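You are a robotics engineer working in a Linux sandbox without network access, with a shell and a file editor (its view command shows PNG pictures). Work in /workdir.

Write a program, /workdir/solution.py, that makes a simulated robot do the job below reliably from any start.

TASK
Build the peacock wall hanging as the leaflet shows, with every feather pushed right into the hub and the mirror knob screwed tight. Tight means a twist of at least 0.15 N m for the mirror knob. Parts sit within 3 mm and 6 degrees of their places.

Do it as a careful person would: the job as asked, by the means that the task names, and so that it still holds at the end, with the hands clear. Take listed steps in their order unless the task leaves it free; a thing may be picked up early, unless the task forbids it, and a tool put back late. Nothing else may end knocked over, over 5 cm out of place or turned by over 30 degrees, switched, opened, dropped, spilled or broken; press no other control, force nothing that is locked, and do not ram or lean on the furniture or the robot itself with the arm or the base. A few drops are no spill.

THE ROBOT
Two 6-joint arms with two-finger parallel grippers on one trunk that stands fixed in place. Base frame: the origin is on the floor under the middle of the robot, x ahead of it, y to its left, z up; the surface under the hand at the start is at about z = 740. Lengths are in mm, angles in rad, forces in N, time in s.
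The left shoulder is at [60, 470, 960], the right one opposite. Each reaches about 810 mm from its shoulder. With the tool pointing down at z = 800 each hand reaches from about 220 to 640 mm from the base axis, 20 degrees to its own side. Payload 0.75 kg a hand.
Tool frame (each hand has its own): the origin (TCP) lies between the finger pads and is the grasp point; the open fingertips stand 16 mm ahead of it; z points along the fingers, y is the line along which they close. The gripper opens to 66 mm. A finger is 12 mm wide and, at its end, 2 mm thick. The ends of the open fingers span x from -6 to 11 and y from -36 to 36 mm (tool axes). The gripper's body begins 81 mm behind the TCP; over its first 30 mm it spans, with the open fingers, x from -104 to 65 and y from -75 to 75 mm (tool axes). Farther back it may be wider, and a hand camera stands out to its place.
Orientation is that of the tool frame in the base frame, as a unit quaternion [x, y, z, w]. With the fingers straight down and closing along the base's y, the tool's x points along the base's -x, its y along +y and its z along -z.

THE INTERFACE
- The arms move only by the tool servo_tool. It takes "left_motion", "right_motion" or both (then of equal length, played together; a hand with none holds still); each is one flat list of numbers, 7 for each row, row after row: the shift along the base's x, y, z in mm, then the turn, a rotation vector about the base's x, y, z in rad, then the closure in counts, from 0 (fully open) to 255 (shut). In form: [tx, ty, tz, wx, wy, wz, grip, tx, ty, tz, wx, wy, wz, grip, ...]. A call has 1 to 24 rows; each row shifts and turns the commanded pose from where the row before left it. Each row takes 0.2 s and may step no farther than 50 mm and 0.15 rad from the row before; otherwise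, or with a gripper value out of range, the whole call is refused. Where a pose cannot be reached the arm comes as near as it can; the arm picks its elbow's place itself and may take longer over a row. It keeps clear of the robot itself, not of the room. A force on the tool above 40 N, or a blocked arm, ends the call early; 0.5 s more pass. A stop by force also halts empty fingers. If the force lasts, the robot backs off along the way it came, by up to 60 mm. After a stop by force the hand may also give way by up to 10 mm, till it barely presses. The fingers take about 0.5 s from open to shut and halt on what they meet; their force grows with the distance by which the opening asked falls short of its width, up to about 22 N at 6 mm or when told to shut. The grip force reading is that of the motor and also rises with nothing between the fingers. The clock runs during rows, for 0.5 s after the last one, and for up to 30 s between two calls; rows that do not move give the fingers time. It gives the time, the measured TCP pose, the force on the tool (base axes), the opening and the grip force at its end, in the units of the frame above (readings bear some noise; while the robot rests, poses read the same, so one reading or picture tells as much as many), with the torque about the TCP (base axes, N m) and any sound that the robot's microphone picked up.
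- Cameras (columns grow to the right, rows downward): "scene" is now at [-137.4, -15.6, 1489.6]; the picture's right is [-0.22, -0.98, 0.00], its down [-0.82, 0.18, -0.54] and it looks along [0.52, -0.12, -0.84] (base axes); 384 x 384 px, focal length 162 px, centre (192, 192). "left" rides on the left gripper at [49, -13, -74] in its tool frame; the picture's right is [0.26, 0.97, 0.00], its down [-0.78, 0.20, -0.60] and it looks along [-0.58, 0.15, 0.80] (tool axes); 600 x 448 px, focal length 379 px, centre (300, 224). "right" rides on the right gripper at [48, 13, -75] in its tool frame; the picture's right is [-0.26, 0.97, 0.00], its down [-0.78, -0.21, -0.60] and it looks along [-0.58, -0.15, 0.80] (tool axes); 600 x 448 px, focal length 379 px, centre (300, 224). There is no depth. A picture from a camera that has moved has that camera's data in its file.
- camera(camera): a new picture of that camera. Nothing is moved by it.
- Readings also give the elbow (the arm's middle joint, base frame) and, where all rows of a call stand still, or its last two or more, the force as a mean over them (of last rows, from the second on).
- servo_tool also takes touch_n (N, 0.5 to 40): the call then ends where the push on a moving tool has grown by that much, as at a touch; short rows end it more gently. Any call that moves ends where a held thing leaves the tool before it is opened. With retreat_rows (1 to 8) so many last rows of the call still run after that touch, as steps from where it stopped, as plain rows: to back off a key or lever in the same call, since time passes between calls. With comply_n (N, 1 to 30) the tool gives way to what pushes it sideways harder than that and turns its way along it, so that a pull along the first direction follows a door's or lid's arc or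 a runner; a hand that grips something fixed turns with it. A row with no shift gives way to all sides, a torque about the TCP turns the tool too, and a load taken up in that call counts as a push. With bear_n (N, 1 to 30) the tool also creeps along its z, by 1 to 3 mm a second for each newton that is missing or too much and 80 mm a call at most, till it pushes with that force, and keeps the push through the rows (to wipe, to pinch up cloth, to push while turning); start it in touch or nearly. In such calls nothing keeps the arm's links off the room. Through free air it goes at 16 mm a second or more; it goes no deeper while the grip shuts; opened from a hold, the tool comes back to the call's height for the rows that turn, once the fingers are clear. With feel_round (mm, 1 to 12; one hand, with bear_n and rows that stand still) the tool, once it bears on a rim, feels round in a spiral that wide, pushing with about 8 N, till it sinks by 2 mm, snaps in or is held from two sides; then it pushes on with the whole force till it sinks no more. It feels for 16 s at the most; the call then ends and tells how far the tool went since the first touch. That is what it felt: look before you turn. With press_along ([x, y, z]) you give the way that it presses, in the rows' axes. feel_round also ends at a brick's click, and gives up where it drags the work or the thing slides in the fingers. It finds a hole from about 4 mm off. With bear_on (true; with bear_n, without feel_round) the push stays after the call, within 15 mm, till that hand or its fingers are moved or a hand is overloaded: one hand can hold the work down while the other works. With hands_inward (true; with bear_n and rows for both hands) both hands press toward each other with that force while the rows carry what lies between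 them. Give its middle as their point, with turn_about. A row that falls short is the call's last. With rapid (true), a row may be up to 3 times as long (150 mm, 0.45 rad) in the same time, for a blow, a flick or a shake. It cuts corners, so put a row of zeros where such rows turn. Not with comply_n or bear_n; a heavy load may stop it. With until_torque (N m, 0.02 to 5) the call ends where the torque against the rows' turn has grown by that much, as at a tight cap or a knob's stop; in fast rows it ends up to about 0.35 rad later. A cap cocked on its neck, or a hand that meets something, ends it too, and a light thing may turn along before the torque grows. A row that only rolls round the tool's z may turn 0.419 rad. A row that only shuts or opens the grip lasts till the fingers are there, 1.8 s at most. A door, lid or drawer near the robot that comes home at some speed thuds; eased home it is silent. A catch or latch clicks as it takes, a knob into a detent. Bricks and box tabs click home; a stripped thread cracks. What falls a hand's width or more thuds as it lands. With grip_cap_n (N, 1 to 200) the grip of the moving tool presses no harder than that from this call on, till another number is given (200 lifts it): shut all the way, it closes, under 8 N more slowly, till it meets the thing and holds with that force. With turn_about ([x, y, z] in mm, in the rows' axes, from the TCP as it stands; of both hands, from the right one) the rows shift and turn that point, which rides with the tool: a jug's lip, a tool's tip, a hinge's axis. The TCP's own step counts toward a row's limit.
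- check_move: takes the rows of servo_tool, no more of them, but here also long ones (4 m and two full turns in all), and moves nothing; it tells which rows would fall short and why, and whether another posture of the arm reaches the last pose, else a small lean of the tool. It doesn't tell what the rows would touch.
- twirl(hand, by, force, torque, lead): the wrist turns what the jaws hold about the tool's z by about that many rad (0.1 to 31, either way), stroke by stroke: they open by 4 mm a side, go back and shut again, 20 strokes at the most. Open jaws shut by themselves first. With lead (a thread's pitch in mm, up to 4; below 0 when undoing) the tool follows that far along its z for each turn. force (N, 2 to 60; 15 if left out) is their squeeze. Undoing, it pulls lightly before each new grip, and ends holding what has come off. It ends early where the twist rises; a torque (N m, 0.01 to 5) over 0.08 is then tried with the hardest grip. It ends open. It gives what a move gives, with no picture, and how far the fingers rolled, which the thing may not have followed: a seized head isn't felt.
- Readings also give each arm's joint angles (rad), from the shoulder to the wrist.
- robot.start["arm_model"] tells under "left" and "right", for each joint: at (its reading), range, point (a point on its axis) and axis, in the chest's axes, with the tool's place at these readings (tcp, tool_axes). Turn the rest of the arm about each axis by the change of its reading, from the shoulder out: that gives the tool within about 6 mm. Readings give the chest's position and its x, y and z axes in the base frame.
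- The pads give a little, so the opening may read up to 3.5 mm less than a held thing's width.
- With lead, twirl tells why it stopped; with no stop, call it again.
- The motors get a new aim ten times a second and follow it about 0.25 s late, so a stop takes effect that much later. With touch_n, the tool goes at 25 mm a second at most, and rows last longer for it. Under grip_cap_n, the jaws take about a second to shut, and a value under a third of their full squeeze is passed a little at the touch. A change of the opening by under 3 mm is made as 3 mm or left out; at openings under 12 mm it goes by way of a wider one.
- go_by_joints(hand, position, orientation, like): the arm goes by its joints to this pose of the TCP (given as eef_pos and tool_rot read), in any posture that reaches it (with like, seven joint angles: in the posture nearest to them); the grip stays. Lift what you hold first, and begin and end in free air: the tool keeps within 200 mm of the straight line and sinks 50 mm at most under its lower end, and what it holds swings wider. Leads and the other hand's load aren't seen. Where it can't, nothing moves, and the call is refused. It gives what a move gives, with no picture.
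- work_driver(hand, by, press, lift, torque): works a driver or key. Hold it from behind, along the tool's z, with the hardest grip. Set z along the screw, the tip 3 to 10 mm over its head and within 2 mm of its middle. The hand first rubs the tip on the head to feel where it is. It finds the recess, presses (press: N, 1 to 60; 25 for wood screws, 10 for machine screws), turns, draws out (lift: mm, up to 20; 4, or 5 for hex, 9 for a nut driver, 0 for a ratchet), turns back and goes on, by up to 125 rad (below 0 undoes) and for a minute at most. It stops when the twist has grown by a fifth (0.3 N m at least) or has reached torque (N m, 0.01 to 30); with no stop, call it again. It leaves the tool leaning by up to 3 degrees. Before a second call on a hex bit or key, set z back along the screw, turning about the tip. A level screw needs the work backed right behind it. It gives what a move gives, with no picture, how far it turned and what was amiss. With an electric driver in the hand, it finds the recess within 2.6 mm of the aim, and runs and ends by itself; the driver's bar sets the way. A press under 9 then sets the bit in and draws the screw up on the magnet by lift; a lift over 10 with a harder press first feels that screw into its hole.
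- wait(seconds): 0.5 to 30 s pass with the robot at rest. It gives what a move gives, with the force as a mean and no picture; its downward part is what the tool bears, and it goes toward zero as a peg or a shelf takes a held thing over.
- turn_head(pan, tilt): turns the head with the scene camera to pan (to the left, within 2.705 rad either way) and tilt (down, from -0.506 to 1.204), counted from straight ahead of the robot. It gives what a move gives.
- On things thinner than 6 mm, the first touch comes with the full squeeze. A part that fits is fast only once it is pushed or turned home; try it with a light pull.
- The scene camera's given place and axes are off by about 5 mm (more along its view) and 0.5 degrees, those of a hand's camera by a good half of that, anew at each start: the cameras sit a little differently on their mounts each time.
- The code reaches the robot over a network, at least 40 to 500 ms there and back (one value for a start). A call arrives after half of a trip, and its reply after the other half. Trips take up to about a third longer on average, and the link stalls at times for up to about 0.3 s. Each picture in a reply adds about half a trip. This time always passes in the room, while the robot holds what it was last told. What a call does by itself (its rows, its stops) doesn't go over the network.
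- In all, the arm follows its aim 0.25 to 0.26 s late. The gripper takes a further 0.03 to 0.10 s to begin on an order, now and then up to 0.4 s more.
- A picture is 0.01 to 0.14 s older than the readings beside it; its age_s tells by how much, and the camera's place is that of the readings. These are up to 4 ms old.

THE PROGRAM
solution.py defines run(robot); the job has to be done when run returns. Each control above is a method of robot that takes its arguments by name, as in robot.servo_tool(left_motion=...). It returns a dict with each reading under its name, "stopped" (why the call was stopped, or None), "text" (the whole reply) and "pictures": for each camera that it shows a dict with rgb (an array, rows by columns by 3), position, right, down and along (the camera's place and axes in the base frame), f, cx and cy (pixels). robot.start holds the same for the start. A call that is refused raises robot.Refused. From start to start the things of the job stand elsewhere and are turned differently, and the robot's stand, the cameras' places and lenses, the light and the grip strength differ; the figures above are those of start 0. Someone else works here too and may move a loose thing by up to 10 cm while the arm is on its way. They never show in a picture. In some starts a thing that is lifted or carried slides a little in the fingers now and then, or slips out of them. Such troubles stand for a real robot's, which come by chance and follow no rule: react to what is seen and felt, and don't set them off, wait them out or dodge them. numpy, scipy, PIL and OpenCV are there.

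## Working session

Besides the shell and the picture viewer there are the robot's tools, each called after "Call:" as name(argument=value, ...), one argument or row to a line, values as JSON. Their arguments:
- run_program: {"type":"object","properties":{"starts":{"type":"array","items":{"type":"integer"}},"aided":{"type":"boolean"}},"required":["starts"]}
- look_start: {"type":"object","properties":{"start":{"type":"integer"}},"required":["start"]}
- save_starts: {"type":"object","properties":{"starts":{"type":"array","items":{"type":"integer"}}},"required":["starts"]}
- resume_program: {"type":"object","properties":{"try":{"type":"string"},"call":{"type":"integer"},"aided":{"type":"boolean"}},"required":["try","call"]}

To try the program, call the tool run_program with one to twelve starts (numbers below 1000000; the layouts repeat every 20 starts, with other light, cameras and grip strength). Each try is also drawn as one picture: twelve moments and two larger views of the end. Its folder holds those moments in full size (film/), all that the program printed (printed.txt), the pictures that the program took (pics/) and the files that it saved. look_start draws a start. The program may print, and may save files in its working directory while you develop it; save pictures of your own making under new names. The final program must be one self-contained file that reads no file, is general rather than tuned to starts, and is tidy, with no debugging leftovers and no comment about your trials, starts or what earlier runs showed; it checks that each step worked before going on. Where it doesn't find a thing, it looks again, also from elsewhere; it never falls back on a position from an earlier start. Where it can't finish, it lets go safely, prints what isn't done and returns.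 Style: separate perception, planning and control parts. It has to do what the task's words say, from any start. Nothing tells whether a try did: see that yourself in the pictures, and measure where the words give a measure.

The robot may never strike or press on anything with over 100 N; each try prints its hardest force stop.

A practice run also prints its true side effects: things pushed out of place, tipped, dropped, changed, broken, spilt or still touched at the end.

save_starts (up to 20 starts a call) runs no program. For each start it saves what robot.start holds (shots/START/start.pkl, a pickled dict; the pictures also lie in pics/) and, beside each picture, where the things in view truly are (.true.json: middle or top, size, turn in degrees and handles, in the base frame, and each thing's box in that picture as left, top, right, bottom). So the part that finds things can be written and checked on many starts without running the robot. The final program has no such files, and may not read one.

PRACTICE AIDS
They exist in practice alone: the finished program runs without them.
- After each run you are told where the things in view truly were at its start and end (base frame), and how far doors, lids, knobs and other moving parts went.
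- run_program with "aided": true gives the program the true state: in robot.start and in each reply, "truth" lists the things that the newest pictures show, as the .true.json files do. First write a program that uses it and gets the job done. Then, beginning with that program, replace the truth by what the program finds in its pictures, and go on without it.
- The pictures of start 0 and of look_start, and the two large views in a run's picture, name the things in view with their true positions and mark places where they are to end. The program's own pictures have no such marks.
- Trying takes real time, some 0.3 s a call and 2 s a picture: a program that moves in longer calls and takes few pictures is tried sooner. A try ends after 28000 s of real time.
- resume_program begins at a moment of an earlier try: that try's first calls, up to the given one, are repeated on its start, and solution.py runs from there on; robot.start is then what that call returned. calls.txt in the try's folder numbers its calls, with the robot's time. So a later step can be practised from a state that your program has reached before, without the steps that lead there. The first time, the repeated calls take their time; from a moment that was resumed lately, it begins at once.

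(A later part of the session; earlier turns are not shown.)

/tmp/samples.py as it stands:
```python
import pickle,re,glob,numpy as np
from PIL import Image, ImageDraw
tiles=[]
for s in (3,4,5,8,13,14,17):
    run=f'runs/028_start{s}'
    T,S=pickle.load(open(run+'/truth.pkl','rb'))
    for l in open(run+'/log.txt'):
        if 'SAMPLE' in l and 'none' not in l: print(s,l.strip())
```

```bash
cd /workdir && cat src/50_control.py
```

```text
# ======================================================================================
# Control
# ======================================================================================

class Setback(Exception):
    """A step has not worked out; the job then looks again and plans anew."""


class Arm:
    """One arm. Its soft joints sag and stick, so every aim leads the wanted angles by that much."""
    STIFFNESS = np.array([80.0, 100.0, 120.0, 30.0, 30.0, 17.0]) * 1000

    def __init__(self, robot, side):
        self.robot, self.side, self.linkage = robot, side, Linkage(robot.start, side)
        self.offsets = np.zeros(6)
        self.asked = 66
        self.note(robot.start)
        self.way, self.trim = np.zeros(6), np.zeros(6)
        self.drift()

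    def note(self, reply):
        self.reply = reply
        self.opening = reply[self.side + "_gripper_width"]
        read = pose(reply[self.side + "_eef_pos"], Rotation.from_quat(reply[self.side + "_tool_rot"]).as_matrix())
        self.joints, solved = joints_of(reply[self.side + "_joint angles"]), self.linkage.solve(read)
        if solved is not None and np.abs(solved - self.joints).max() < 0.02:
            self.joints = (self.joints + solved) / 2

    def call(self, control, **arguments):
        try:
            self.note(control(**arguments))
        except self.robot.Refused as refusal:
            self.drift()
            raise Setback(f"a move was refused: {refusal}") from refusal

    def drift(self):
        """After a move that ended early, the robot aims at about where the arm stands."""
        self.aim, self.command, self.adrift = self.joints, self.linkage.forward(self.joints), True

    @property
    def tool(self):
        """Where the tool truly is."""
        return self.linkage.forward(self.joints + self.offsets)

    @property
    def twist(self):
        """The torque in N m with which the tool is turned clockwise, as seen from above."""
        return self.reply[self.side + "_wrist_torque"][2]

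    def joints_for(self, tool):
        joints = self.linkage.solve(tool)
        if joints is None or not self.linkage.allows(joints - self.offsets):
            raise Setback("a pose is out of reach")
        return joints - self.offsets

    def lead(self, joints, way):
        """How far an aim has to lie beyond the joints for them to go on moving that way."""
        reach = norm((self.linkage.chain(joints)[1][3] - self.linkage.shoulder)[:2]) / 100
        sag = np.array([0, 2.8 - 4.9 * reach, -4.4 - 1.15 * reach, 0, 0, 0])
        play = np.array([4.0, 1.4 + 2.5 * reach, 7.5, 2.7, 2.0, 4.0])
        return (sag + way * play) / 1000

    def strain(self, joints, force):
        """How far an aim has to lie beyond the joints for the tool to bear with a force."""
        return 0 if force is None else self.linkage.jacobian(joints + self.offsets)[:3].T @ force / self.STIFFNESS

    def anchor(self):
        """Makes sure of where the robot is aiming, after something else than rows has moved it."""
        aim = self.joints + self.lead(self.joints, 0)
        tool = self.linkage.forward(aim)
        self.call(self.robot.go_by_joints, hand=self.side, position=tool[:3, 3].tolist(),
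                  orientation=Rotation.from_matrix(tool[:3, :3]).as_quat().tolist(), like=np.insert(aim, 2, 0).tolist())
        self.aim, self.command, self.way, self.adrift = aim, tool, np.zeros(6), False

    def rows_to(self, aim):
        """The rows from the present aim to a new one, in the steps that the robot resolves."""
        for count in range(1, 200):
            tools = [self.linkage.forward(joints) for joints in np.linspace(self.aim, aim, count + 1)]
            steps = [step_between(a, b) for a, b in zip(tools, tools[1:])]
            if all(norm(step[:3]) < 48 and norm(step[3:]) < 0.145 for step in steps) and (
                    np.abs(aim - self.aim).max() < 0.3 * count):
                break
        self.aim, rows = aim, []
        for tool in tools[1:]:
            step = step_between(self.command, tool)
            step = np.r_[step[:3].round(1), step[3:].round(4)]
            self.command = stepped(self.command, step)
            rows.append([*step, round(255 * (1 - self.asked / 66))])
        return rows

    def send(self, aims):
        rows = [row for aim in aims for row in self.rows_to(aim)]
        for first in range(0, len(rows), 24):
            self.call(self.robot.servo_tool, **{self.side + "_motion": np.ravel(rows[first:first + 24]).tolist()})
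            if self.reply["stopped"] or "out of reach" in self.reply["text"]:
                log("STOP", self.reply["text"].split("\n")[-1])  # DBG
                self.drift()
                raise Setback(self.reply["stopped"] or "the arm fell short")

    def follow(self, path, force=None, learn=False):
        """Runs through joint angles; with a force, the tool bears that way while it does."""
        aims, last = [], self.joints
        for joints in path:
            self.way = np.where(np.abs(joints - last) > 0.0004, np.sign(joints - last), self.way)
            aims.append(joints + self.lead(joints, self.way) + self.trim + self.strain(joints, force))
            last = joints
        self.send(aims + aims[-1:])
        if learn:
            self.trim += 0.25 * np.clip(path[-1] - self.joints, -0.006, 0.006)

    def glide(self, *tools, speed=10.0, **options):
        """Straight moves of the tool from pose to pose, by speed mm a row."""
        path = []
        for start, end in zip((self.tool, *tools), tools):
            step = step_between(start, end)
            count = int(np.ceil(max(norm(step[:3]), 200 * norm(step[3:]), 0.1) / speed))
            path += [self.joints_for(stepped(start, step * (i + 1) / count)) for i in range(count)]
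        if np.abs(np.diff([self.joints, *path], axis=0)).max() > 0.5:
            raise Setback("the wrist would have to swing round")
        self.follow(path, **options)

    def rest(self):
        """Takes all strain off the joints."""
        self.way = np.zeros(6)
        self.send([self.joints + self.lead(self.joints, 0) + self.trim])

    def set_opening(self, opening):
        """The fingers go to this opening during the next move."""
        self.asked = np.clip(opening, 0, 66)

    def grip(self, opening):
        self.set_opening(opening)
        self.send([self.aim] * 4)


class Hand:
    """What one arm does with things. load is the part that it holds, at the pose held in the tool frame."""
    TIP_DIP = 0.045
    SQUEEZE = 6.5
    HOLDING_FORCE = 6.0
    KNOB_TWIST = 0.3
    LEAST_TWIST = 0.18
    KNOB_OPENING = 43

    def __init__(self, arm, bench, planner):
        self.arm, self.bench, self.planner, self.vision = arm, bench, planner, bench.vision
        self.load = self.held = self.grasp = None
        self.engaged = self.parked = False

    def within_reach(self, tool):
        nearer = self.planner.drawn_in(self.arm, tool)
        if nearer is None:
            raise Setback("a pose is out of reach")
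        return nearer

    def rise(self, height=TRAVEL_Z):
        """Straight up, and inward where the arm is too short for that."""
        arm, tool = self.arm, self.arm.tool
        if tool[2, 3] < height - 5:
            stops = [self.planner.drawn_in(arm, raised(tool, by)) for by in np.linspace(0, height - tool[2, 3], 4)[1:]]
            if stops[0] is not None:
                arm.glide(*[stop for stop in stops if stop is not None], speed=12)
        if arm.adrift:
            arm.anchor()

    def run_along(self, path):
        if path is None:
            raise Setback("there is no way to a pose")
        if path:
            before = [self.arm.joints, *path][-2]
            run_in = (path[-1] - before) * min(0.5, 0.06 / np.abs(path[-1] - before).max())
            self.parked = False
            self.arm.follow([*path[:-1], path[-1] - run_in, path[-1]])

    def travel(self, tool):
        self.rise()
        self.run_along(self.planner.route(self.arm, tool, hand_points(66)))

    def lift(self):
        self.rise(self.arm.tool[2, 3] + 26)
        self.sight_load()

    def carry(self, tool):
        """Brings the part in the fingers over a pose of the tool."""
        points = np.r_[hand_points(round(self.grasp.width)), apply(self.held, self.load.shape.corners)]
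        goal = self.within_reach(raised(tool, max(20, TRAVEL_Z - tool[2, 3])))
        self.run_along(self.planner.carrying_route(self.arm, goal, points))

    def park(self):
        if not self.parked:
            self.travel(self.planner.parking(self.arm))
            self.parked = True

    def look_at(self, point, height, turn=0.0):
        """A picture of a point on the table, or None if this hand cannot get one."""
        tool = self.planner.viewpoint(self.arm, point, height, turn)
        if tool is None:
            return None
        self.arm.set_opening(66)
        self.travel(tool)
        return self.vision.shoot(self.arm)

    def hover(self, tool):
        """Goes to where the camera has a good look before the tool comes down to a pose."""
        self.travel(self.within_reach(raised(tool, max(LOOK_HEIGHT, TRAVEL_Z - tool[2, 3]))))

    def take(self, move):
        """Comes down from above a thing and shuts the fingers on it."""
        arm, thing, before = self.arm, move.thing, move.tool
        arm.glide(self.within_reach(shifted(raised(before, 40), before[:3, 0] * (8, 8, 0))), learn=True)
        thing.stirred(1.5, 0.02)
        if not self.vision.follow(self.vision.shoot(arm), thing) or norm((move.tool - before)[:3, 3]) > 7:
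            raise Setback(f"the {thing.shape.name} is not where it was")
        arm.set_opening(move.opening)
        arm.glide(raised(move.tool, 16), speed=6, learn=True)
        arm.glide(move.tool, speed=3)
        log("  down", st(step_between(move.tool, arm.tool)), move.opening)  # DBG
        if arm.tool[2, 3] > move.tool[2, 3] + 3:
            thing.stirred()
            raise Setback(f"the fingers did not get round the {thing.shape.name}")
        self.grasp, self.held = move.grasp, inverse(arm.tool) @ thing.place
        arm.grip(move.grasp.width - self.SQUEEZE)
        thing.stirred()
        log("  grip", arm.opening, move.grasp.width)  # DBG
        if not self.pinches() or arm.opening > move.grasp.width + 1.2:
            raise Setback(f"the fingers missed the {thing.shape.name}")
        if thing is not self.bench.board:
            self.load = thing
            self.bench.forget(thing)

    def let_go(self, by=10):
        arm = self.arm
        arm.rest()
        arm.grip(arm.opening + by)
        self.load, self.engaged = None, False
        self.rise(max(TRAVEL_Z, arm.tool[2, 3] + 40))

    def pinches(self):
        return self.arm.opening > self.arm.asked + 1.5

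    def holds(self):
        return self.load is not None and self.pinches()

    def sight_load(self):
        """Takes a picture and measures how the part sits in the fingers."""
        if not self.holds():
            raise Setback(f"the {self.load.shape.name} has slipped out")
        picture, shape = self.vision.shoot(self.arm), self.load.shape
        self.bench.hide_behind_board(picture)
        fit = self.vision.in_hand(picture, shape, self.held)
        log("    in hand", fit.matched, fit.expected, st(step_between(self.held, self.vision.mounts[self.arm] @ fit.frame)), self.arm.opening)  # DBG
        if fit.convinces(0.35):
            self.held = self.vision.mounts[self.arm] @ fit.frame
        elif self.grasp.final:
            raise Setback(f"the {shape.name} does not show in the fingers")
        picture.solids = self.load.solids(inverse(self.vision.mounts[self.arm]) @ self.held)
        return picture

    def sight(self, seat, touched=False):
        """Measures the part and the board, and returns the part's pose in the board's frame."""
        board = self.bench.board
        board.stirred(*((3.0, 0.04) if touched else (0.7, 0.006)))
        before = board.place  # DBG
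        picture = self.sight_load()
        if not self.vision.follow(picture, board, roam=120) and self.bench.in_view(picture, board) > 60:
            raise Setback("the board does not show")
        place = self.whereabouts()
        log("  sight", desc(inverse(seat.place) @ place), "board moved", st(step_between(before, board.place)), *sounds(self.arm))  # DBG
        return place

    def whereabouts(self):
        """The pose of the part in the fingers, in the board's frame."""
        return inverse(self.bench.board.place) @ self.arm.tool @ self.held

    def tool_for(self, place):
        """The tool's pose that puts the part at a place in the board's frame."""
        return self.bench.board.place @ place @ inverse(self.held)

    def enter(self, seat, gate):
        """Brings the part past the slot's mouth or a pin's top."""
        arm, distance = self.arm, seat.gates[gate]
        if seat.slides:
            ready = seat.before(distance + 12, 8, self.TIP_DIP)
            way = [seat.before(distance + 5, -1, self.TIP_DIP), seat.before(distance - 9, -1, self.TIP_DIP)]
        else:
            ready, way = seat.before(distance + 5.5), [seat.before(distance - 5)]
        bias = np.zeros(3)
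        for attempt in range(8 if seat.slides else 4):
            if attempt and seat.slides:
                arm.glide(self.tool_for(way[0]), speed=4)
            arm.glide(self.tool_for(ready), speed=5, learn=not attempt and not gate)
            self.engaged = gate > 0
            self.sight(seat, touched=attempt > 0)
            self.engaged = True
            arm.glide(*(self.tool_for(shifted(place, -bias)) for place in way), speed=2)
            place = self.sight(seat, touched=True)
            if not seat.slides and not seat.has_taken(place, gate):
                self.feel_for_pin(seat, gate)
                place = self.sight(seat, touched=True)
            if seat.has_taken(place, gate):
                return
            bias = np.clip(bias + 0.6 * seat.aside(place, gate), -4, 4) * seat.slides
            log("RETRY enter", seat.shape.name)  # DBG
        self.engaged = gate > 0
        raise Setback(f"the {seat.shape.name} does not go in")

    def feel_for_pin(self, seat, gate):
        """Circles the part ever wider on a pin's top, aiming below it, until it sinks; on one pin already, it swings."""
        place, pin = seat.before(seat.gates[gate] - 5), flat(*seat.pins[0])
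        for angles in np.arange(52).reshape(-1, 4) * np.pi / 4:
            places = []
            for angle, radius in zip(angles, (1 + angles / 9) / (1 + gate)):
                swing = pin @ flat(0, 0, 0, gate * radius * np.sin(angle / 2) / 40) @ inverse(pin)
                places.append(shifted(place @ swing, heading(angle) * radius))
            self.arm.glide(*map(self.tool_for, places), speed=6)
            log("    feel %.1f" % radius, desc(inverse(seat.place) @ self.whereabouts()))  # DBG
            if seat.has_taken(self.whereabouts(), gate):
                return

    def press_home(self, seat):
        arm = self.arm
        inward = -(self.bench.board.place @ seat.place)[:3, :3] @ seat.entry
        if seat.slides:
            arm.glide(self.tool_for(seat.before(4, 0, 0.01)), speed=2)
        for force in (2, 3, 4.5, 6) if seat.slides else (2, 5):
            arm.glide(self.tool_for(seat.before(-1)), speed=1.5, force=inward * force)
            if seat.miss(self.sight(seat, touched=True))[0] < (0.7 if seat.slides else 2.5):
                return
            log("RETRY press", seat.shape.name)  # DBG

    def mount(self, seat):
        """Sets the part in the fingers into its seat and lets go of it."""
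        place = self.whereabouts()
        self.engaged = seat.has_taken(place)
        if self.engaged:
            place = self.sight(seat, touched=True)
        else:
            self.lift()
            self.carry(self.tool_for(seat.before(seat.gates[0] + 12)))
            place = self.sight(seat)
            if self.planner.seat_effort(self.arm, inverse(self.held), seat, self.bench.board.place, 0.01) == np.inf:
                raise Setback("the seat is out of reach with this grasp")
        for gate in range(len(seat.gates)):
            if not seat.has_taken(place, gate):
                self.enter(seat, gate)
        if seat is not KNOB_SEAT:
            self.press_home(seat)
        self.let_go()

    def hold_board(self, tool):
        """Bears on the board with shut fingers."""
        arm = self.arm
        arm.set_opening(0)
        self.travel(raised(tool, 70))
        arm.glide(raised(tool, 10), learn=True)
        arm.glide(raised(tool, -2), speed=2, force=-UP * self.HOLDING_FORCE)
        log("  holding", desc(tool), st(step_between(tool, arm.tool)), arm.reply[arm.side + "_ft_force"])  # DBG

    def screw(self):
        """Turns the knob down, stroke by stroke, until it resists enough; tells whether it did."""
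        twists, peaks = [], []
        self.arm.set_opening(self.KNOB_OPENING)
        self.travel(self.planner.over_knob(self.arm, self.bench.board.place, 20))
        for _ in range(14):
            height = self.grip_knob()
            peaks.append(self.stroke(0.15 if height < 2.8 else 0.6, twists))
            self.arm.rest()
            self.arm.grip(self.KNOB_OPENING)
            if height < 2.8 and (peaks[-1] > self.KNOB_TWIST or sum(peak > self.LEAST_TWIST for peak in peaks) > 1):
                return True
            back = self.planner.over_knob(self.arm, self.bench.board.place, 20)
            self.arm.follow([self.arm.joints_for(tool) for tool in (raised(self.arm.tool, 6), back)])
        return False

    def grip_knob(self):
        """Comes down on the knob on the stud and grips it hard; returns its height over home."""
        arm, board = self.arm, self.bench.board
        picture = self.vision.shoot(arm)
        board.stirred()
        before = board.place  # DBG
        if not self.vision.follow(picture, board, roam=100):
            raise Setback("the board does not show")
        place = self.bench.check(picture, KNOB_SEAT)
        log("  knob", place is not None and desc(inverse(KNOB_SEAT.place) @ place), "board moved", st(step_between(before, board.place)))  # DBG
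        height, tool = 0.0 if place is None else KNOB_SEAT.miss(place)[0], self.planner.over_knob(arm, board.place, 20)
        if norm((tool - arm.tool)[:2, 3]) > 10:
            raise Setback("the board has moved")
        arm.glide(raised(tool, max(height, 2.5) - 20), speed=2)
        arm.grip(2 * (KNOB_RADIUS - self.SQUEEZE))
        if not self.pinches():
            raise Setback("the knob is not on the stud")
        return height

    def stroke(self, step, twists):
        """Turns the knob about its own axis; returns the most by which the twist rose over that of a free knob."""
        arm, peak = self.arm, 0.0
        start, axis = arm.tool, pose(apply(arm.tool, FINGERTIP))
        for angle in np.arange(step, 2 * STROKE + 0.01, step):
            tool = axis @ flat(0, 0, 0, -angle) @ inverse(axis) @ start
            arm.follow([arm.joints_for(tool)])
            twists.append(arm.twist)
            rise = arm.twist - np.median(twists)
            peak = max(peak, rise)
            log("    roll %.2f twist %.2f" % (angle, twists[-1]), arm.reply[arm.side + "_ft_force"], arm.opening, st(step_between(tool, arm.tool)), *sounds(arm))  # DBG
            if peak > self.KNOB_TWIST or peak > 0.15 and rise < peak - 0.1 or norm((arm.tool - tool)[:2, 3]) > 3.5:
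                break
        return peak

    def put_down(self, place):
        arm, part = self.arm, self.load
        self.lift()
        tool = place @ self.grasp.frame
        self.carry(tool)
        self.sight_load()
        levelled = place @ inverse(self.held)
        if not part.shape.round and self.planner.effort(arm, levelled, 0.02) < np.inf:
            tool = levelled
        lowest = apply(tool @ self.held, part.shape.rim)[:, 2].min()
        tool = raised(tool, place[2, 3] + 0.5 - lowest)
        arm.glide(raised(tool, 14), learn=True)
        arm.glide(tool, speed=3)
        lying = arm.tool @ self.held
        self.let_go()
        self.bench.loose.append(part.put(flat(*lying[:2, 3], place[2, 3], yaw_of(lying)), (4, 4, 1.5, 0.1)))

    def drag(self, place):
        """Draws the board, held by a pin, along the table."""
        board = self.bench.board
        shift = (place - board.place)[:3, 3] * (1, 1, 0)
        start = self.arm.tool
        try:
            self.arm.glide(shifted(start, shift), speed=4)
        finally:
            board.put(shifted(board.place, (self.arm.tool - start)[:3, 3] * (1, 1, 0)), (10, 10, 0.5, 0.2))
        self.let_go(14)

    def set_aside(self):
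        """Puts the part in the fingers down on the nearest free place."""
        self.grasp = copy(self.grasp)
        self.grasp.final = False
        for place in self.planner.free_places(self.load, self.arm.tool[:3, 3]):
            if self.planner.room_to_let_go(self.arm, self.load, self.grasp, place):
                return self.put_down(place)

    def recover(self):
        """After a setback, leaves the hand empty and clear of everything."""
        for _ in range(3):
            try:
                if self.load is not None:
                    self.bench.last_seen[self.load.shape] = self.arm.tool[:3, 3]
                if self.holds() and not self.engaged:
                    self.set_aside()
                if self.pinches():
                    self.let_go()
                self.load, self.engaged = None, False
                return self.rise()
            except Setback as setback:
                print("Setback:", setback)
```

```bash
cd /workdir && cat src/60_job.py; cat exp/dbg.py; cat exp/slip.py; cat exp/drop.py; cat resume.sh build.sh
```

```text
# ======================================================================================
# The job
# ======================================================================================

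class Job:
    SETBACKS = 4
    TOLERANCE = 2.0
    SIDES = (0.0, 1.3, -1.3)

    def __init__(self, robot):
        self.robot = robot
        arms = [Arm(robot, side) for side in ("left", "right")]
        self.vision = Vision(robot, arms)
        self.bench = Bench(self.vision)
        self.planner = Planner(self.bench, arms)
        self.hands = {arm: Hand(arm, self.bench, self.planner) for arm in arms}
        self.active, self.tight = None, False
        self.drags, self.setbacks, self.refits = 8, 0, Counter()

    def use(self, arm):
        """The hand of an arm, with the other one out of its way."""
        self.other(self.hands[arm]).park()
        self.active = self.hands[arm]
        return self.active

    def other(self, hand):
        return next(other for other in self.hands.values() if other is not hand)

    def look_at(self, point, height, turn=0.0, arms=None):
        for arm in arms or self.planner.nearest_arms(point):
            if self.planner.viewpoint(arm, point, height, turn) is not None:
                return self.use(arm).look_at(point, height, turn)
        return None

    def survey(self):
        for arm, hand in self.hands.items():
            hand.rise()
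            self.vision.shoot(arm)
            hand.park()
        for pan, tilt in ((0, 0.91), (0, 0.75), (0.25, 1.0), (-0.25, 1.0)):
            self.robot.turn_head(pan=pan, tilt=tilt)
            if self.bench.survey(Picture(self.robot.camera(camera="scene")["pictures"]["scene"])):
                return
        raise Setback("the board, the trays and the leaflet do not all show")

    def find_board(self, arm=None, turn=0.0):
        """A picture of the board, whose place is then known."""
        board = self.bench.board
        for height, swing in ((150, 0), (230, 0), (230, 1), (300, -1)):
            picture = self.look_at(board.place[:3, 3], height, turn + swing, arm and [arm])
            if picture and self.vision.follow(picture, board, roam=140):
                return picture
        raise Setback("the board does not show")

    def calibrate(self, arm):
        """Views of the board from three sides tell how far the joints' readings are off."""
        for turn in self.SIDES:
            self.find_board(arm, turn)
            log("cal", arm.side, arm.offsets * 1e3, desc(self.bench.board.place))  # DBG

    def open_seats(self, seats=SEATS):
        return [seat for seat in seats if seat not in self.bench.filled]

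    def missing(self, seats):
        """The shapes of which fewer parts are known than these seats need."""
        shapes = [seat.shape for seat in self.open_seats(seats)]
        return [shape for shape in shapes if len(self.bench.parts(shape)) < shapes.count(shape)]

    def scan(self, point, height=210, turn=0.0):
        picture = self.look_at(point, height, turn)
        if picture:
            self.bench.observe(picture, point, 190)

    def search(self, seats):
        """Looks over the table, outward from where such parts were last, until the seats have theirs."""
        bench = self.bench
        for height, turn in ((210, 0.0), (170, 1.0)):
            points = [np.array(point) for point in product((300, 490, 680), range(-600, 601, 200), [TABLE_Z])]
            points += [bench.last_seen[shape] for shape in set(self.missing(seats)) if shape in bench.last_seen]
            while points and self.missing(seats):
                shape = self.missing(seats)[0]
                hints = [part.middle for part in bench.parts(shape)] or [bench.board.middle]
                hint = bench.last_seen.get(shape, np.mean(hints, 0))
                points.sort(key=lambda point: norm((point - hint)[:2]))
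                self.scan(points.pop(0), height, turn)

    def review(self, seat, picture):
        """Tells whether a picture shows a seat's part; if that is not home, it counts as loose again."""
        bench = self.bench
        place = bench.check(picture, seat)
        if place is None:
            return False
        log("  review", SEATS.index(seat), seat.shape.name, desc(inverse(seat.place) @ place), "error %.1f" % seat.error(place))  # DBG
        allowed = min(self.TOLERANCE + 0.4 * self.refits[seat], 3.0)
        bench.mark(seat, seat.has_taken(place) if seat is KNOB_SEAT else seat.error(place) < allowed)
        if seat not in bench.filled:
            log("RETRY refit", seat.shape.name)  # DBG
            self.refits[seat] += 1
            bench.loose.append(bench.thing(seat.shape.name, bench.board.place @ place, (2, 2, 1, 0.05)))
        return True

    def inspect(self, seats, picture=None):
        """Looks at seats, from other sides if need be; one whose part does not show counts as open."""
        board, unseen, views = self.bench.board, list(seats), Counter()
        while unseen:
            board.stirred()
            if picture and self.vision.follow(picture, board, roam=100):
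                unseen = [seat for seat in unseen if not self.review(seat, picture)]
            if unseen and views[unseen[0]] == len(self.SIDES):
                self.bench.mark(unseen.pop(0), False)
            if unseen:
                spot = apply(board.place @ unseen[0].place, unseen[0].shape.middle)
                picture = self.look_at((spot + board.place[:3, 3]) / 2, 140, self.SIDES[views[unseen[0]]])
                views[unseen[0]] += 1

    def confirm(self, seat):
        self.active.arm.grip(66)
        self.inspect([seat], self.vision.shoot(self.active.arm))

    def plan(self, seats):
        """The board is drawn into reach while it is bare, for feathers shake loose on the way."""
        bench, planner = self.bench, self.planner
        parts = [part for part in bench.loose if any(part.shape is seat.shape for seat in seats)]
        if not parts:
            return None
        move = planner.board_move(SEATS) if self.drags and not bench.filled else None
        self.drags = self.drags - 1 if move else 0
        return move or planner.next_move(parts, seats) or planner.board_move(seats, gain=0.0)

    def approach(self, move):
        """Looks at a thing from above; returns the move as it is best in the light of that, or None."""
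        hand = self.use(move.arm)
        hand.arm.set_opening(66)
        hand.hover(move.tool)
        picture, before = self.vision.shoot(hand.arm), move.tool
        if move.thing is self.bench.board:
            move.thing.stirred()
            seen = self.vision.follow(picture, move.thing, roam=140)
            return move if seen and norm((move.tool - before)[:3, 3]) < 10 else None
        self.bench.observe(picture, move.thing.middle, 130)
        if move.thing not in self.bench.loose or norm(step_between(before, move.tool) * (1, 1, 1, 99, 99, 99)) > 15:
            return None
        picks = [pick for pick in self.planner.picks(move.thing, [move.grasp]) if pick.arm is move.arm]
        if not picks or picks[0].cost > move.cost + 1:
            return None
        move.opening = picks[0].opening
        return move

    def carry_out(self, move):
        hand = self.active
        hand.take(move)
        if move.thing is self.bench.board:
            hand.drag(move.place)
            hand.arm.grip(66)
            if not self.vision.follow(self.vision.shoot(hand.arm), move.thing, roam=60):
                self.find_board()
            log("  dragged", desc(move.thing.place))  # DBG
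        elif move.seat is None:
            hand.put_down(move.place)
        else:
            hand.mount(move.seat)
            self.confirm(move.seat)

    def advance(self, seats):
        """Makes one move toward filling the seats."""
        move = self.plan(seats)
        if move is None:
            self.search(seats)
            self.find_board()
            move = self.plan(seats)
        self.attempt(move)

    def attempt(self, move):
        if move is None:
            raise Setback("nothing in reach would help")
        log("MOVE", move.arm.side, move.thing.shape.name, desc(move.thing.place), gd(move.grasp), "cost %.1f" % move.cost, "seat %d" % SEATS.index(move.seat) if move.seat else desc(move.place))  # DBG
        try:
            if self.approach(move):
                self.carry_out(move)
            else:
                self.planner.failures[move.thing, move.arm, move.grasp] += 0.3
                log("RETRY approach")  # DBG
        except Setback as setback:
            print("Setback:", setback)
            self.planner.failures[move.thing, move.arm, move.grasp] += 1.5
            self.take_stock(move)

    def take_stock(self, move):
        """After a move has failed, empties the hand and finds out what has become of the thing."""
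        hand = self.active
        at_seat, lost, spot = hand.engaged, hand.load is not None and not hand.holds(), hand.arm.tool[:3, 3]
        hand.recover()
        if at_seat:
            self.confirm(move.seat)
        if move.seat not in self.bench.filled and (at_seat or lost):
            self.scan(spot, 170)

    def fill(self, step):
        """Carries out one step of the leaflet, and puts right what shifts meanwhile."""
        seats = [seat for seat in SEATS if seat in step or seat.slides and SEATS.index(seat) < SEATS.index(step[0])]
        for _ in range(10 + 5 * len(step)):
            if not self.open_seats(seats):
                self.inspect(seats)
            if not self.open_seats(seats):
                return
            self.advance(next(filter(None, map(self.open_seats, LEAFLET_STEPS.values()))))
        raise Setback("a step of the leaflet does not come to an end")

    def tighten(self):
        """One hand holds the board down while the other one screws the knob tight."""
        self.fill([KNOB_SEAT])
        while (plan := self.planner.knob_plan(self.bench.board.place)) is None:
            self.attempt(self.planner.board_move([KNOB_SEAT], gain=0.0))
        turner = self.hands[plan[0]]
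        self.use(self.other(turner).arm).hold_board(plan[1])
        self.active = turner
        self.tight = turner.screw()
        turner.rise(turner.arm.tool[2, 3] + 50)
        self.other(turner).park()
        if not self.tight:
            raise Setback("the knob does not get tight")

    def persist(self, action, *arguments):
        """Carries out an action, and begins it again after a setback."""
        while True:
            try:
                return action(*arguments)
            except Setback as setback:
                self.setbacks += 1
                if self.setbacks > self.SETBACKS:
                    raise
                print("Setback:", setback)
                self.empty_hands()

    def empty_hands(self):
        for hand in self.hands.values():
            hand.recover()

    def prepare(self):
        self.persist(self.survey)
        for arm, tray in zip(self.hands, self.bench.trays):
            self.persist(self.calibrate, arm)
            for x in (-75, 75):
                self.persist(self.scan, apply(tray.place, (x, 0, 0)))
        self.persist(self.search, SEATS)

    def build(self):
        for step in LEAFLET_STEPS.values():
            self.persist(self.fill, step)
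        self.persist(self.tighten)
        self.persist(self.fill, [KNOB_SEAT])

    def withdraw(self):
        self.empty_hands()
        for hand in self.hands.values():
            try:
                hand.park()
            except Setback as setback:
                print("Setback:", setback)

    def report(self):
        undone = [title for title, seats in LEAFLET_STEPS.items() if self.open_seats(seats)]
        undone += ["tightening the knob"] * (not self.tight)
        print(f"Not done: {', '.join(undone)}." if undone else "The peacock is built, and its knob is tight.")


def run(robot):
    job = Job(robot)
    try:
        job.prepare()
        job.build()
    except Setback as setback:
        print("Giving up:", setback)
    job.withdraw()
    job.report()


import pickle, io, zlib, base64, time as _time
np.set_printoptions(precision=1, suppress=True, linewidth=190)
_LOG = []
_CALLS = [0, 0]
def log(*a):
    _LOG.append("%4d/%03d " % tuple(_CALLS) + " ".join(str(x) for x in a))
_print = print
def print(*a):
    log("PRINT", *a)
def desc(T): return '[%.1f %.1f %.1f | %.1f %.1f %.1f]' % (*T[:3, 3], *(rotvec(T) / DEG))
def st(v): return '[%.1f %.1f %.1f | %.1f %.1f %.1f]' % (*v[:3], *(v[3:] / DEG))
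def gd(g): return 'w%.0f lean(%.0f %.0f)' % (g.width, *np.degrees(np.arcsin(g.frame[:2, 2])))
def sounds(a): return [l for l in a.reply['text'].split('\n') if any(w in l for w in ('sound', 'click', 'thud', 'heard', 'microphone', 'crack'))]
class _Spy:
    def __init__(self, robot): self.r = robot; self.start = robot.start; self.Refused = robot.Refused; self.truth = None
    def __getattr__(self, name):
        def call(**k):
            reply = getattr(self.r, name)(**k); _CALLS[0] += 1
            if name == "camera": _CALLS[1] += 1
            if reply.get("truth") and name == "camera": _TRUTH[_CALLS[1]] = reply["truth"]
            return reply
        return call
_TRUTH = {}
def _names(robot):
    d = {"robot": robot}
    d.update({"c:" + k: v for k, v in globals().items() if isinstance(v, type) and v.__module__ == Job.__module__})
    d.update({"s:" + k: v for k, v in SHAPES.items()})
    d.update({"t:%d" % i: v for i, v in enumerate(SEATS)})
    d.update({"g:%s:%d" % (k, i): g for k, v in GRASPS.items() for i, g in enumerate(v)})
    return d
def _dump(job):
    ids = {id(v): k for k, v in _names(job.robot).items()}
    class P(pickle.Pickler):
        def persistent_id(self, o):
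            if isinstance(o, Shape) and id(o) not in ids: return "s:board"
            if isinstance(o, np.ndarray) and o.ndim == 3: return "none"
            return ids.get(id(o))
    f = io.BytesIO(); P(f).dump((job, _CALLS)); open("state_%d.bin" % _CALLS[0], "wb").write(base64.b64encode(zlib.compress(f.getvalue())))
def _load(text, robot):
    names = _names(robot)
    class U(pickle.Unpickler):
        def persistent_load(self, k): return names.get(k)
    job, calls = U(io.BytesIO(zlib.decompress(base64.b64decode(text)))).load()
    _CALLS[0] = calls[0]
    job.bench.mark(None, False)
    return job
_SHOTS = {}
_shoot = Vision.shoot
def _sh(self, arm):
    p = _shoot(self, arm); job = _JOB[0]; b = job.bench; h = job.hands[arm]
    _SHOTS[_CALLS[1]] = dict(call=_CALLS[0], side=arm.side, joints=p.joints, opening=arm.opening, camera=self.camera(p), mount=self.mounts[arm], offsets=arm.offsets,
        board=b.board and b.board.place, filled=[SEATS.index(s) for s in b.filled], load=h.load and h.load.shape.name, held=h.held, loose=[(t.shape.name, t.place) for t in b.loose])
    return p
Vision.shoot = _sh
_JOB = [None]
_init = Job.__init__
def _in(self, robot): _JOB[0] = self; _init(self, robot)
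Job.__init__ = _in
_advance = Job.advance
def _adv(self, seats):
    _dump(self); _advance(self, seats)
Job.advance = _adv
_run = run
def run(robot):
    robot.start.setdefault('arm_model', AM)
    t0, c0 = _time.time(), _time.process_time()
    try:
        if "STATE" in globals():
            job = _JOB[0] = _load(STATE, _Spy(robot))
            try: globals().get("resumed", Job.build)(job)
            except Setback as e: print("Giving up:", e)
            if "resumed" not in globals(): job.withdraw(); job.report()
        else:
            _run(_Spy(robot))
    except Exception:
        import traceback; log("PRINT CRASH", "\n".join(l for l in traceback.format_exc().split("\n") if "^^" not in l)[-330:])
    open("log.txt", "w").write("\n".join(_LOG) + "\n")
    pickle.dump((_TRUTH, _SHOTS), open("truth.pkl", "wb"))
    from collections import Counter
    _print("\n".join(l.replace("PRINT ", "").replace("Setback: ", "")[:75] if "CRASH" not in l else l for l in _LOG if "PRINT" in l)[-700:])
    _print(dict(Counter(l.split("RETRY ")[1] for l in _LOG if "RETRY" in l)), "moves", sum("MOVE" in l for l in _LOG), _CALLS, "real %.0f cpu %.0f" % (_time.time() - t0, _time.process_time() - c0))
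# practice only: lets carried parts go at random spots
import random
_RNG = random.Random()
_BUDGET = [None]
SLIP_SPAN = globals().get("SLIP_SPAN", 700)
_take = Hand.take
def _t(self, move):
    _take(self, move)
    _RNG.seed(int(self.arm.tool[0, 3] * 1e6))
    _BUDGET[0] = _RNG.uniform(60, SLIP_SPAN) if self.load is not None else None
Hand.take = _t
_rows = Arm.rows_to
_DROPPED = [None]
def _s(self, aims):
    hand, at = _JOB[0].hands[self], self.command[:3, 3].copy()
    rows = [row for aim in aims for row in self.rows_to(aim)]
    if hand.load is not None and not hand.engaged and _BUDGET[0] is not None:
        for i, row in enumerate(rows):
            _BUDGET[0] -= norm(row[:3]); at += row[:3]
            if _BUDGET[0] < 0 and at[2] > 765:
                _DROPPED[0] = hand.load.shape.name; self.set_opening(hand.grasp.width + 5)
                log("DROP", hand.load.shape.name, at.round())
                rows = rows[:i + 2]
                for r in rows[i:]: r[6] = round(255 * (1 - self.asked / 66))
                break
    for first in range(0, len(rows), 24):
        self.call(self.robot.servo_tool, **{self.side + "_motion": np.ravel(rows[first:first + 24]).tolist()})
        if self.reply["stopped"] or "out of reach" in self.reply["text"]:
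            log("STOP", self.reply["text"].split("\n")[-1]); self.drift(); _DROPPED[0] = _BUDGET[0] = None
            raise Setback(self.reply["stopped"] or "the arm fell short")
    if _DROPPED[0]:
        _DROPPED[0] = _BUDGET[0] = None; self.drift(); self.asked = max(self.asked, self.opening)
        raise Setback("let go on purpose")
Arm.send = _s
_stock = Job.take_stock
def _ts(self, move):
    hand = self.active; lost = hand.load is not None and not hand.holds(); spot = hand.arm.tool[:3, 3]
    shape = move.thing.shape; n = len(self.bench.parts(shape))
    _stock(self, move)
    if lost:
        found = len(self.bench.parts(shape)) > n
        log("LANDED", shape.name, "found" if found else "lost", spot.round())
        if not found:
            cands = [t for t in _TRUTH.get(_CALLS[1], []) if shape.name.split()[-1] in t["name"] and (shape.name in t["name"] or "feather" not in shape.name) and "tray" not in t["name"]]
            known = [apply(self.bench.board.place @ s.place, s.shape.middle) for s in self.bench.filled] + [p.middle for p in self.bench.loose] + _GONE
            cands = [t for t in cands if all(norm((np.array(t["centre"]) - k)[:2]) > 12 for k in known)] 
            if cands:
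                c = np.array(min(cands, key=lambda t: norm((np.array(t["centre"]) - spot)[:2]))["centre"]); _GONE.append(c)
                for h, turn in ((170, 1.0), (100, 0.0)):
                    if self.look_at(c, h, turn): log("SAMPLE", shape.name, c.round())
                self.bench.fixtures.append(self.bench.thing("knob", flat(*c[:2], 750)))
            else: log("SAMPLE none", shape.name)
            for step in LEAFLET_STEPS.values():
                seat = next((s for s in step[::-1] if s.shape is shape and s not in self.bench.filled and s not in _SKIP), None)
                if seat: _SKIP.append(seat)
_GONE, _SKIP = [], []
Job.take_stock = _ts
Job.open_seats = lambda self, seats=SEATS: [s for s in seats if s not in self.bench.filled and s not in _SKIP]
def _build(self):
    for step in LEAFLET_STEPS.values():
        for _ in range(4 * len(step) + 2):
            if not self.open_seats(step): break
            try: self.advance(self.open_seats(step))
            except Setback as e: print("Setback", e); self.empty_hands(); break
Job.build = _build
Job.search = lambda self, seats, _s=Job.search: None if self.bench.filled or _SKIP else _s(self, seats)
#!/bin/bash
# resume.sh RUN CALL [exp file]
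cd /workdir
echo "STATE = '$(cat runs/$1/state_$2.bin)'" > /tmp/state.py
./build.sh "/tmp/state.py $3"
#!/bin/bash
cd /workdir
if [ "$1" = final ]; then cat src/*.py | grep -v '# DBG$' > solution.py; else cat src/*.py exp/am.py $1 exp/dbg.py > solution.py; fi
python3 -m py_compile solution.py && rm -rf __pycache__
```

```bash
cd /workdir && cat dev/samples.py dev/t_tumble.py dev/rp.py dev/ed.py; cat dev/lib.py | head -60; ls runs | tail -30
```

```text
exec(open('dev/rp.py').read())
import re
def samples():
    out=[]
    for s in (3,4,5,8,13,14,17):
        run=f'028_start{s}'
        T,S=pickle.load(open(f'runs/{run}/truth.pkl','rb')); f=files(run)
        for l in open(f'runs/{run}/log.txt'):
            m=re.match(r'\s*\d+/(\d+) SAMPLE (.*) \[(.*)\]',l)
            if m:
                c=np.array(m[3].split(),float); n=int(m[1])
                if c[2]>700: out.append(dict(run=run,n=n,name=m[2],c=c,file=f[n-1],S=S[n],T=T.get(n)))
    return out
if __name__=='__main__':
    ims=[]
    for s in samples()[1::2]:
        p=Picture(loadpic(s['file'])); q=apply(inverse(s['S']['camera']),s['c']); uv=p.project(q); r=int(75*p.f/q[2])
        M=np.array([[100/r,0,100-uv[0]*100/r],[0,100/r,100-uv[1]*100/r]])*1.2
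        im=cv2.warpAffine(p.rgb,M,(240,240),flags=cv2.INTER_LINEAR).clip(0,255).astype(np.uint8)
        cv2.putText(im,'%s/%d %s z%d'%(s['run'][9:],s['n'],s['name'][:5],s['c'][2]),(3,14),0,.5,(255,255,255),1); ims.append(im)
    save(tile(ims,6))
exec(open('dev/samples.py').read().split("if __name__")[0])
class K:
    def __init__(s,shape,place): s.shape,s.place=shape,place
def view_of(run,n):
    p,s,t=recorded(run,n); things=[K(board_with(tuple(SEATS[i] for i in s['filled'])),s['board'])]+[K(SHAPES[a],b) for a,b in s['loose']]
    return Clues(p,s['camera'],things)
def overlay(v,shape,place,c,size=200,what=None):
    p=v.picture; q=apply(inverse(v.camera),c); uv=p.project(q); r=int(70*p.f/q[2]); k=size/2/r
    M=np.array([[k,0,size/2-uv[0]*k],[0,k,size/2-uv[1]*k]])
    src=p.rgb if what is None else np.dstack([cv2.resize(v.gains[list(COLOURS).index(what),1:-1,1:-1],None,fx=2,fy=2)*127+127]*3)
    im=cv2.warpAffine(src,M,(size,size),flags=cv2.INTER_LINEAR).clip(0,255).astype(np.uint8)
    for z,col in((0,(0,255,255)),(shape.middle[2],(255,0,255))):
        pts=p.project(apply(inverse(v.camera)@place,shape.rim+UP*z))@M[:,:2].T+M[:,2]
        cv2.polylines(im,[np.int32(pts*16)],True,col,1,cv2.LINE_AA,4)
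    return im
if __name__=='__main__':
    S=samples(); ims=[]
    for a,b in list(zip(S[::2],S[1::2]))[eval(sys.argv[1]):eval(sys.argv[2])]:
        t0=time.time(); views=[view_of(x['run'],x['n']) for x in (a,b)]; sh=SHAPES[a['name']]
        g=np.array([(x,y,z) for x in np.arange(-70,71,3.) for y in np.arange(-70,71,3.) for z in (745,752,759,766,773)])+a['c']*(1,1,0)
        ci=list(COLOURS).index(sh.colour); e=np.mean([v.gain(apply(inverse(v.camera),g),np.full(len(g),ci)) for v in views],0)
        spots=g[np.argsort(-e)[:150]]
        place,score=find_tumbled(views,sh,spots); c=apply(place,sh.middle-UP*sh.middle[2]/2)
        print(a['run'][9:],b['n'],sh.name,'score %.0f'%score,'tilt %.0f'%(np.arccos(place[2,2])/DEG),'low %.1f'%apply(place,sh.corners)[:,2].min(),(c-a['c']).round(),'%.1fs'%(time.time()-t0))
        ims+=[overlay(v,sh,place,a['c']) for v in views]
        cv2.putText(ims[-2],'%s/%d'%(a['run'][9:],b['n']),(3,14),0,.5,(255,255,255),1)
    save(tile(ims,8))
exec(open('dev/lib.py').read())
import io, zlib, base64, re
sys.path.insert(0,'dev')
from pic import files
def st(v): return '[%.1f %.1f %.1f | %.1f %.1f %.1f]' % (*v[:3], *(v[3:] / DEG))
def gd(g): return 'w%.0f lean(%.0f %.0f)' % (g.width, *np.degrees(np.arcsin(g.frame[:2, 2])))
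_CALLS=[0,0]
_d=open('exp/dbg.py').read(); exec(_d[_d.index('def _names'):_d.index('_SHOTS = {}')])
def states(run): return sorted(int(re.findall(r'\d+',f)[-1]) for f in glob.glob(f'runs/{run}/state_*.bin'))
def job_at(run,call): return _load(open(f'runs/{run}/state_{max(s for s in states(run) if s<=call)}.bin').read(),None)
def shot(run,n,job,opening=66):
    f=files(run)[n-1]; side='left' if 'left' in f else 'right'; arm=[a for a in job.hands if a.side==side][0]
    S=start_of(int(run.split('start')[1])%20); p=Picture(loadpic(f)); p.arm=arm
    given=inverse(arm.linkage.forward(joints_of(S[side+'_joint angles'])))@Picture(S['pictures'][side]).read_pose
    p.joints=arm.linkage.solve(p.read_pose@inverse(given)); blockf(p,job.vision.mounts[arm],opening); return p
def recorded(run,n):
    """picture n with the recorded camera, board, load"""
    T,S=pickle.load(open(f'runs/{run}/truth.pkl','rb')); s=S[n]; p=Picture(loadpic(files(run)[n-1])); blockf(p,s['mount'],s['opening'])
    if s['load']: p.solids=[(pr,inverse(s['mount'])@s['held']@at) for pr,at in SHAPES[s['load']].solids]
    return p,s,T.get(n)
import re
G,M,P,L,C,J = ['src/%s.py' % n for n in ('10_geometry','20_models','30_perception','40_planning','50_control','60_job')]
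def sub(path, a, b, n=1):
    s = open(path).read()
    assert s.count(a) >= 1, (path, a)
    if n == 1: assert s.count(a) == 1, (path, a, s.count(a))
    open(path, 'w').write(s.replace(a, b))
def between(path, a, b, new):
    s = open(path).read(); i = s.index(a); j = s.index(b, i + 1) if b else len(s)
    open(path, 'w').write(s[:i] + new + s[j:])
import pickle,sys,json,glob,time
from PIL import Image
for _f in sorted(glob.glob('src/*.py')): exec(compile(open(_f).read(),_f,'exec'))
np.set_printoptions(precision=2, suppress=True, linewidth=190)
def loadpic(f):
    f=f.replace('.png','').replace('.json','')
    d=json.load(open(f+'.json')); d['rgb']=np.array(Image.open(f+'.png').convert('RGB')); return d
def save(im,f='v/m.png'): Image.fromarray(np.ascontiguousarray(np.clip(im,0,255).astype(np.uint8))).save(f)
def start_of(s): return pickle.load(open(f'shots/{s}/start.pkl','rb'))
def draw(pic,items,s=1,mask=True):
    im=pic.rgb.copy()
    if mask:
        e=cv2.morphologyEx(pic.blocked,cv2.MORPH_GRADIENT,np.ones((2,2)))>0; im[e]=(0,255,255)
    im=cv2.resize(im,None,fx=s,fy=s,interpolation=cv2.INTER_CUBIC).clip(0,255).astype(np.uint8)
    for shape,frame in items:
        e=visible_edges(pic,shape,frame)
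        for uv in pic.project(apply(frame,e['point'])): cv2.circle(im,tuple((uv*s*16-8).astype(int)),int(10+4*s),(255,0,255),-1,cv2.LINE_AA,4)
    return im
def tile(ims,c):
    ims=list(ims); h=max(i.shape[0] for i in ims); w=max(i.shape[1] for i in ims)
    ims=[np.pad(i,((0,h-i.shape[0]),(0,w-i.shape[1]),(0,0))) for i in ims]
    while len(ims)%c: ims.append(np.zeros_like(ims[0]))
    return np.vstack([np.hstack(ims[i:i+c]) for i in range(0,len(ims),c)])
def truth_pose(t,name=None):
    n={'peacock board':'board','peacock body':'body','mirror knob':'knob'}.get(t['name'],t['name'])
    if n=='peacock wing': n=name or 'right wing'
    if n not in SHAPES: return None,None
    sh=SHAPES[n]; R=rot_z(t['yaw']*DEG); c=np.array(t['centre'],float)-R@np.r_[sh.middle[:2],0]; c[2]=t['foot_top_z'][0]+(10 if n=='board' else 0)
    return n,pose(c,R)
def mounts(S,h):
    pic=Picture(S['pictures'][h]); m=S['arm_model'][h]
    T=pose(S[h+'_eef_pos'],nearest_rotation(np.array(m['tool_axes']).T)); M=inverse(T)@pic.read_pose
    f=Fit(pic,fingertip_shape(66),lambda x:inverse(stepped(M,x)),np.diag([3,3,3,.004,.004,.004])**2*9,reaches=(36,28,20,12,8,5,3,2.5))
    return M,inverse(f.frame)
def blockf(pic,Mt,w):
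    for sd in(1,-1): pic.block(apply(inverse(Mt),finger_corners(w,sd)))
def log(*a): pass
def desc(T): return '[%.1f %.1f %.1f | %.1f %.1f %.1f]'%(*T[:3,3],*(rotvec(T)/DEG))
023_start3
024_start3
025_start3
026_start3
027_start0
027_start1
027_start11
027_start12
027_start15
027_start16
027_start18
027_start2
027_start6
027_start7
028_start13
028_start14
028_start17
028_start3
028_start4
028_start5
028_start8
029_start18
030_start1
030_start11
030_start12
030_start17
030_start3
030_start4
030_start7
030_start8
```

```bash
cd /workdir && python3 dev/samples.py
```

```text
(no output)
```

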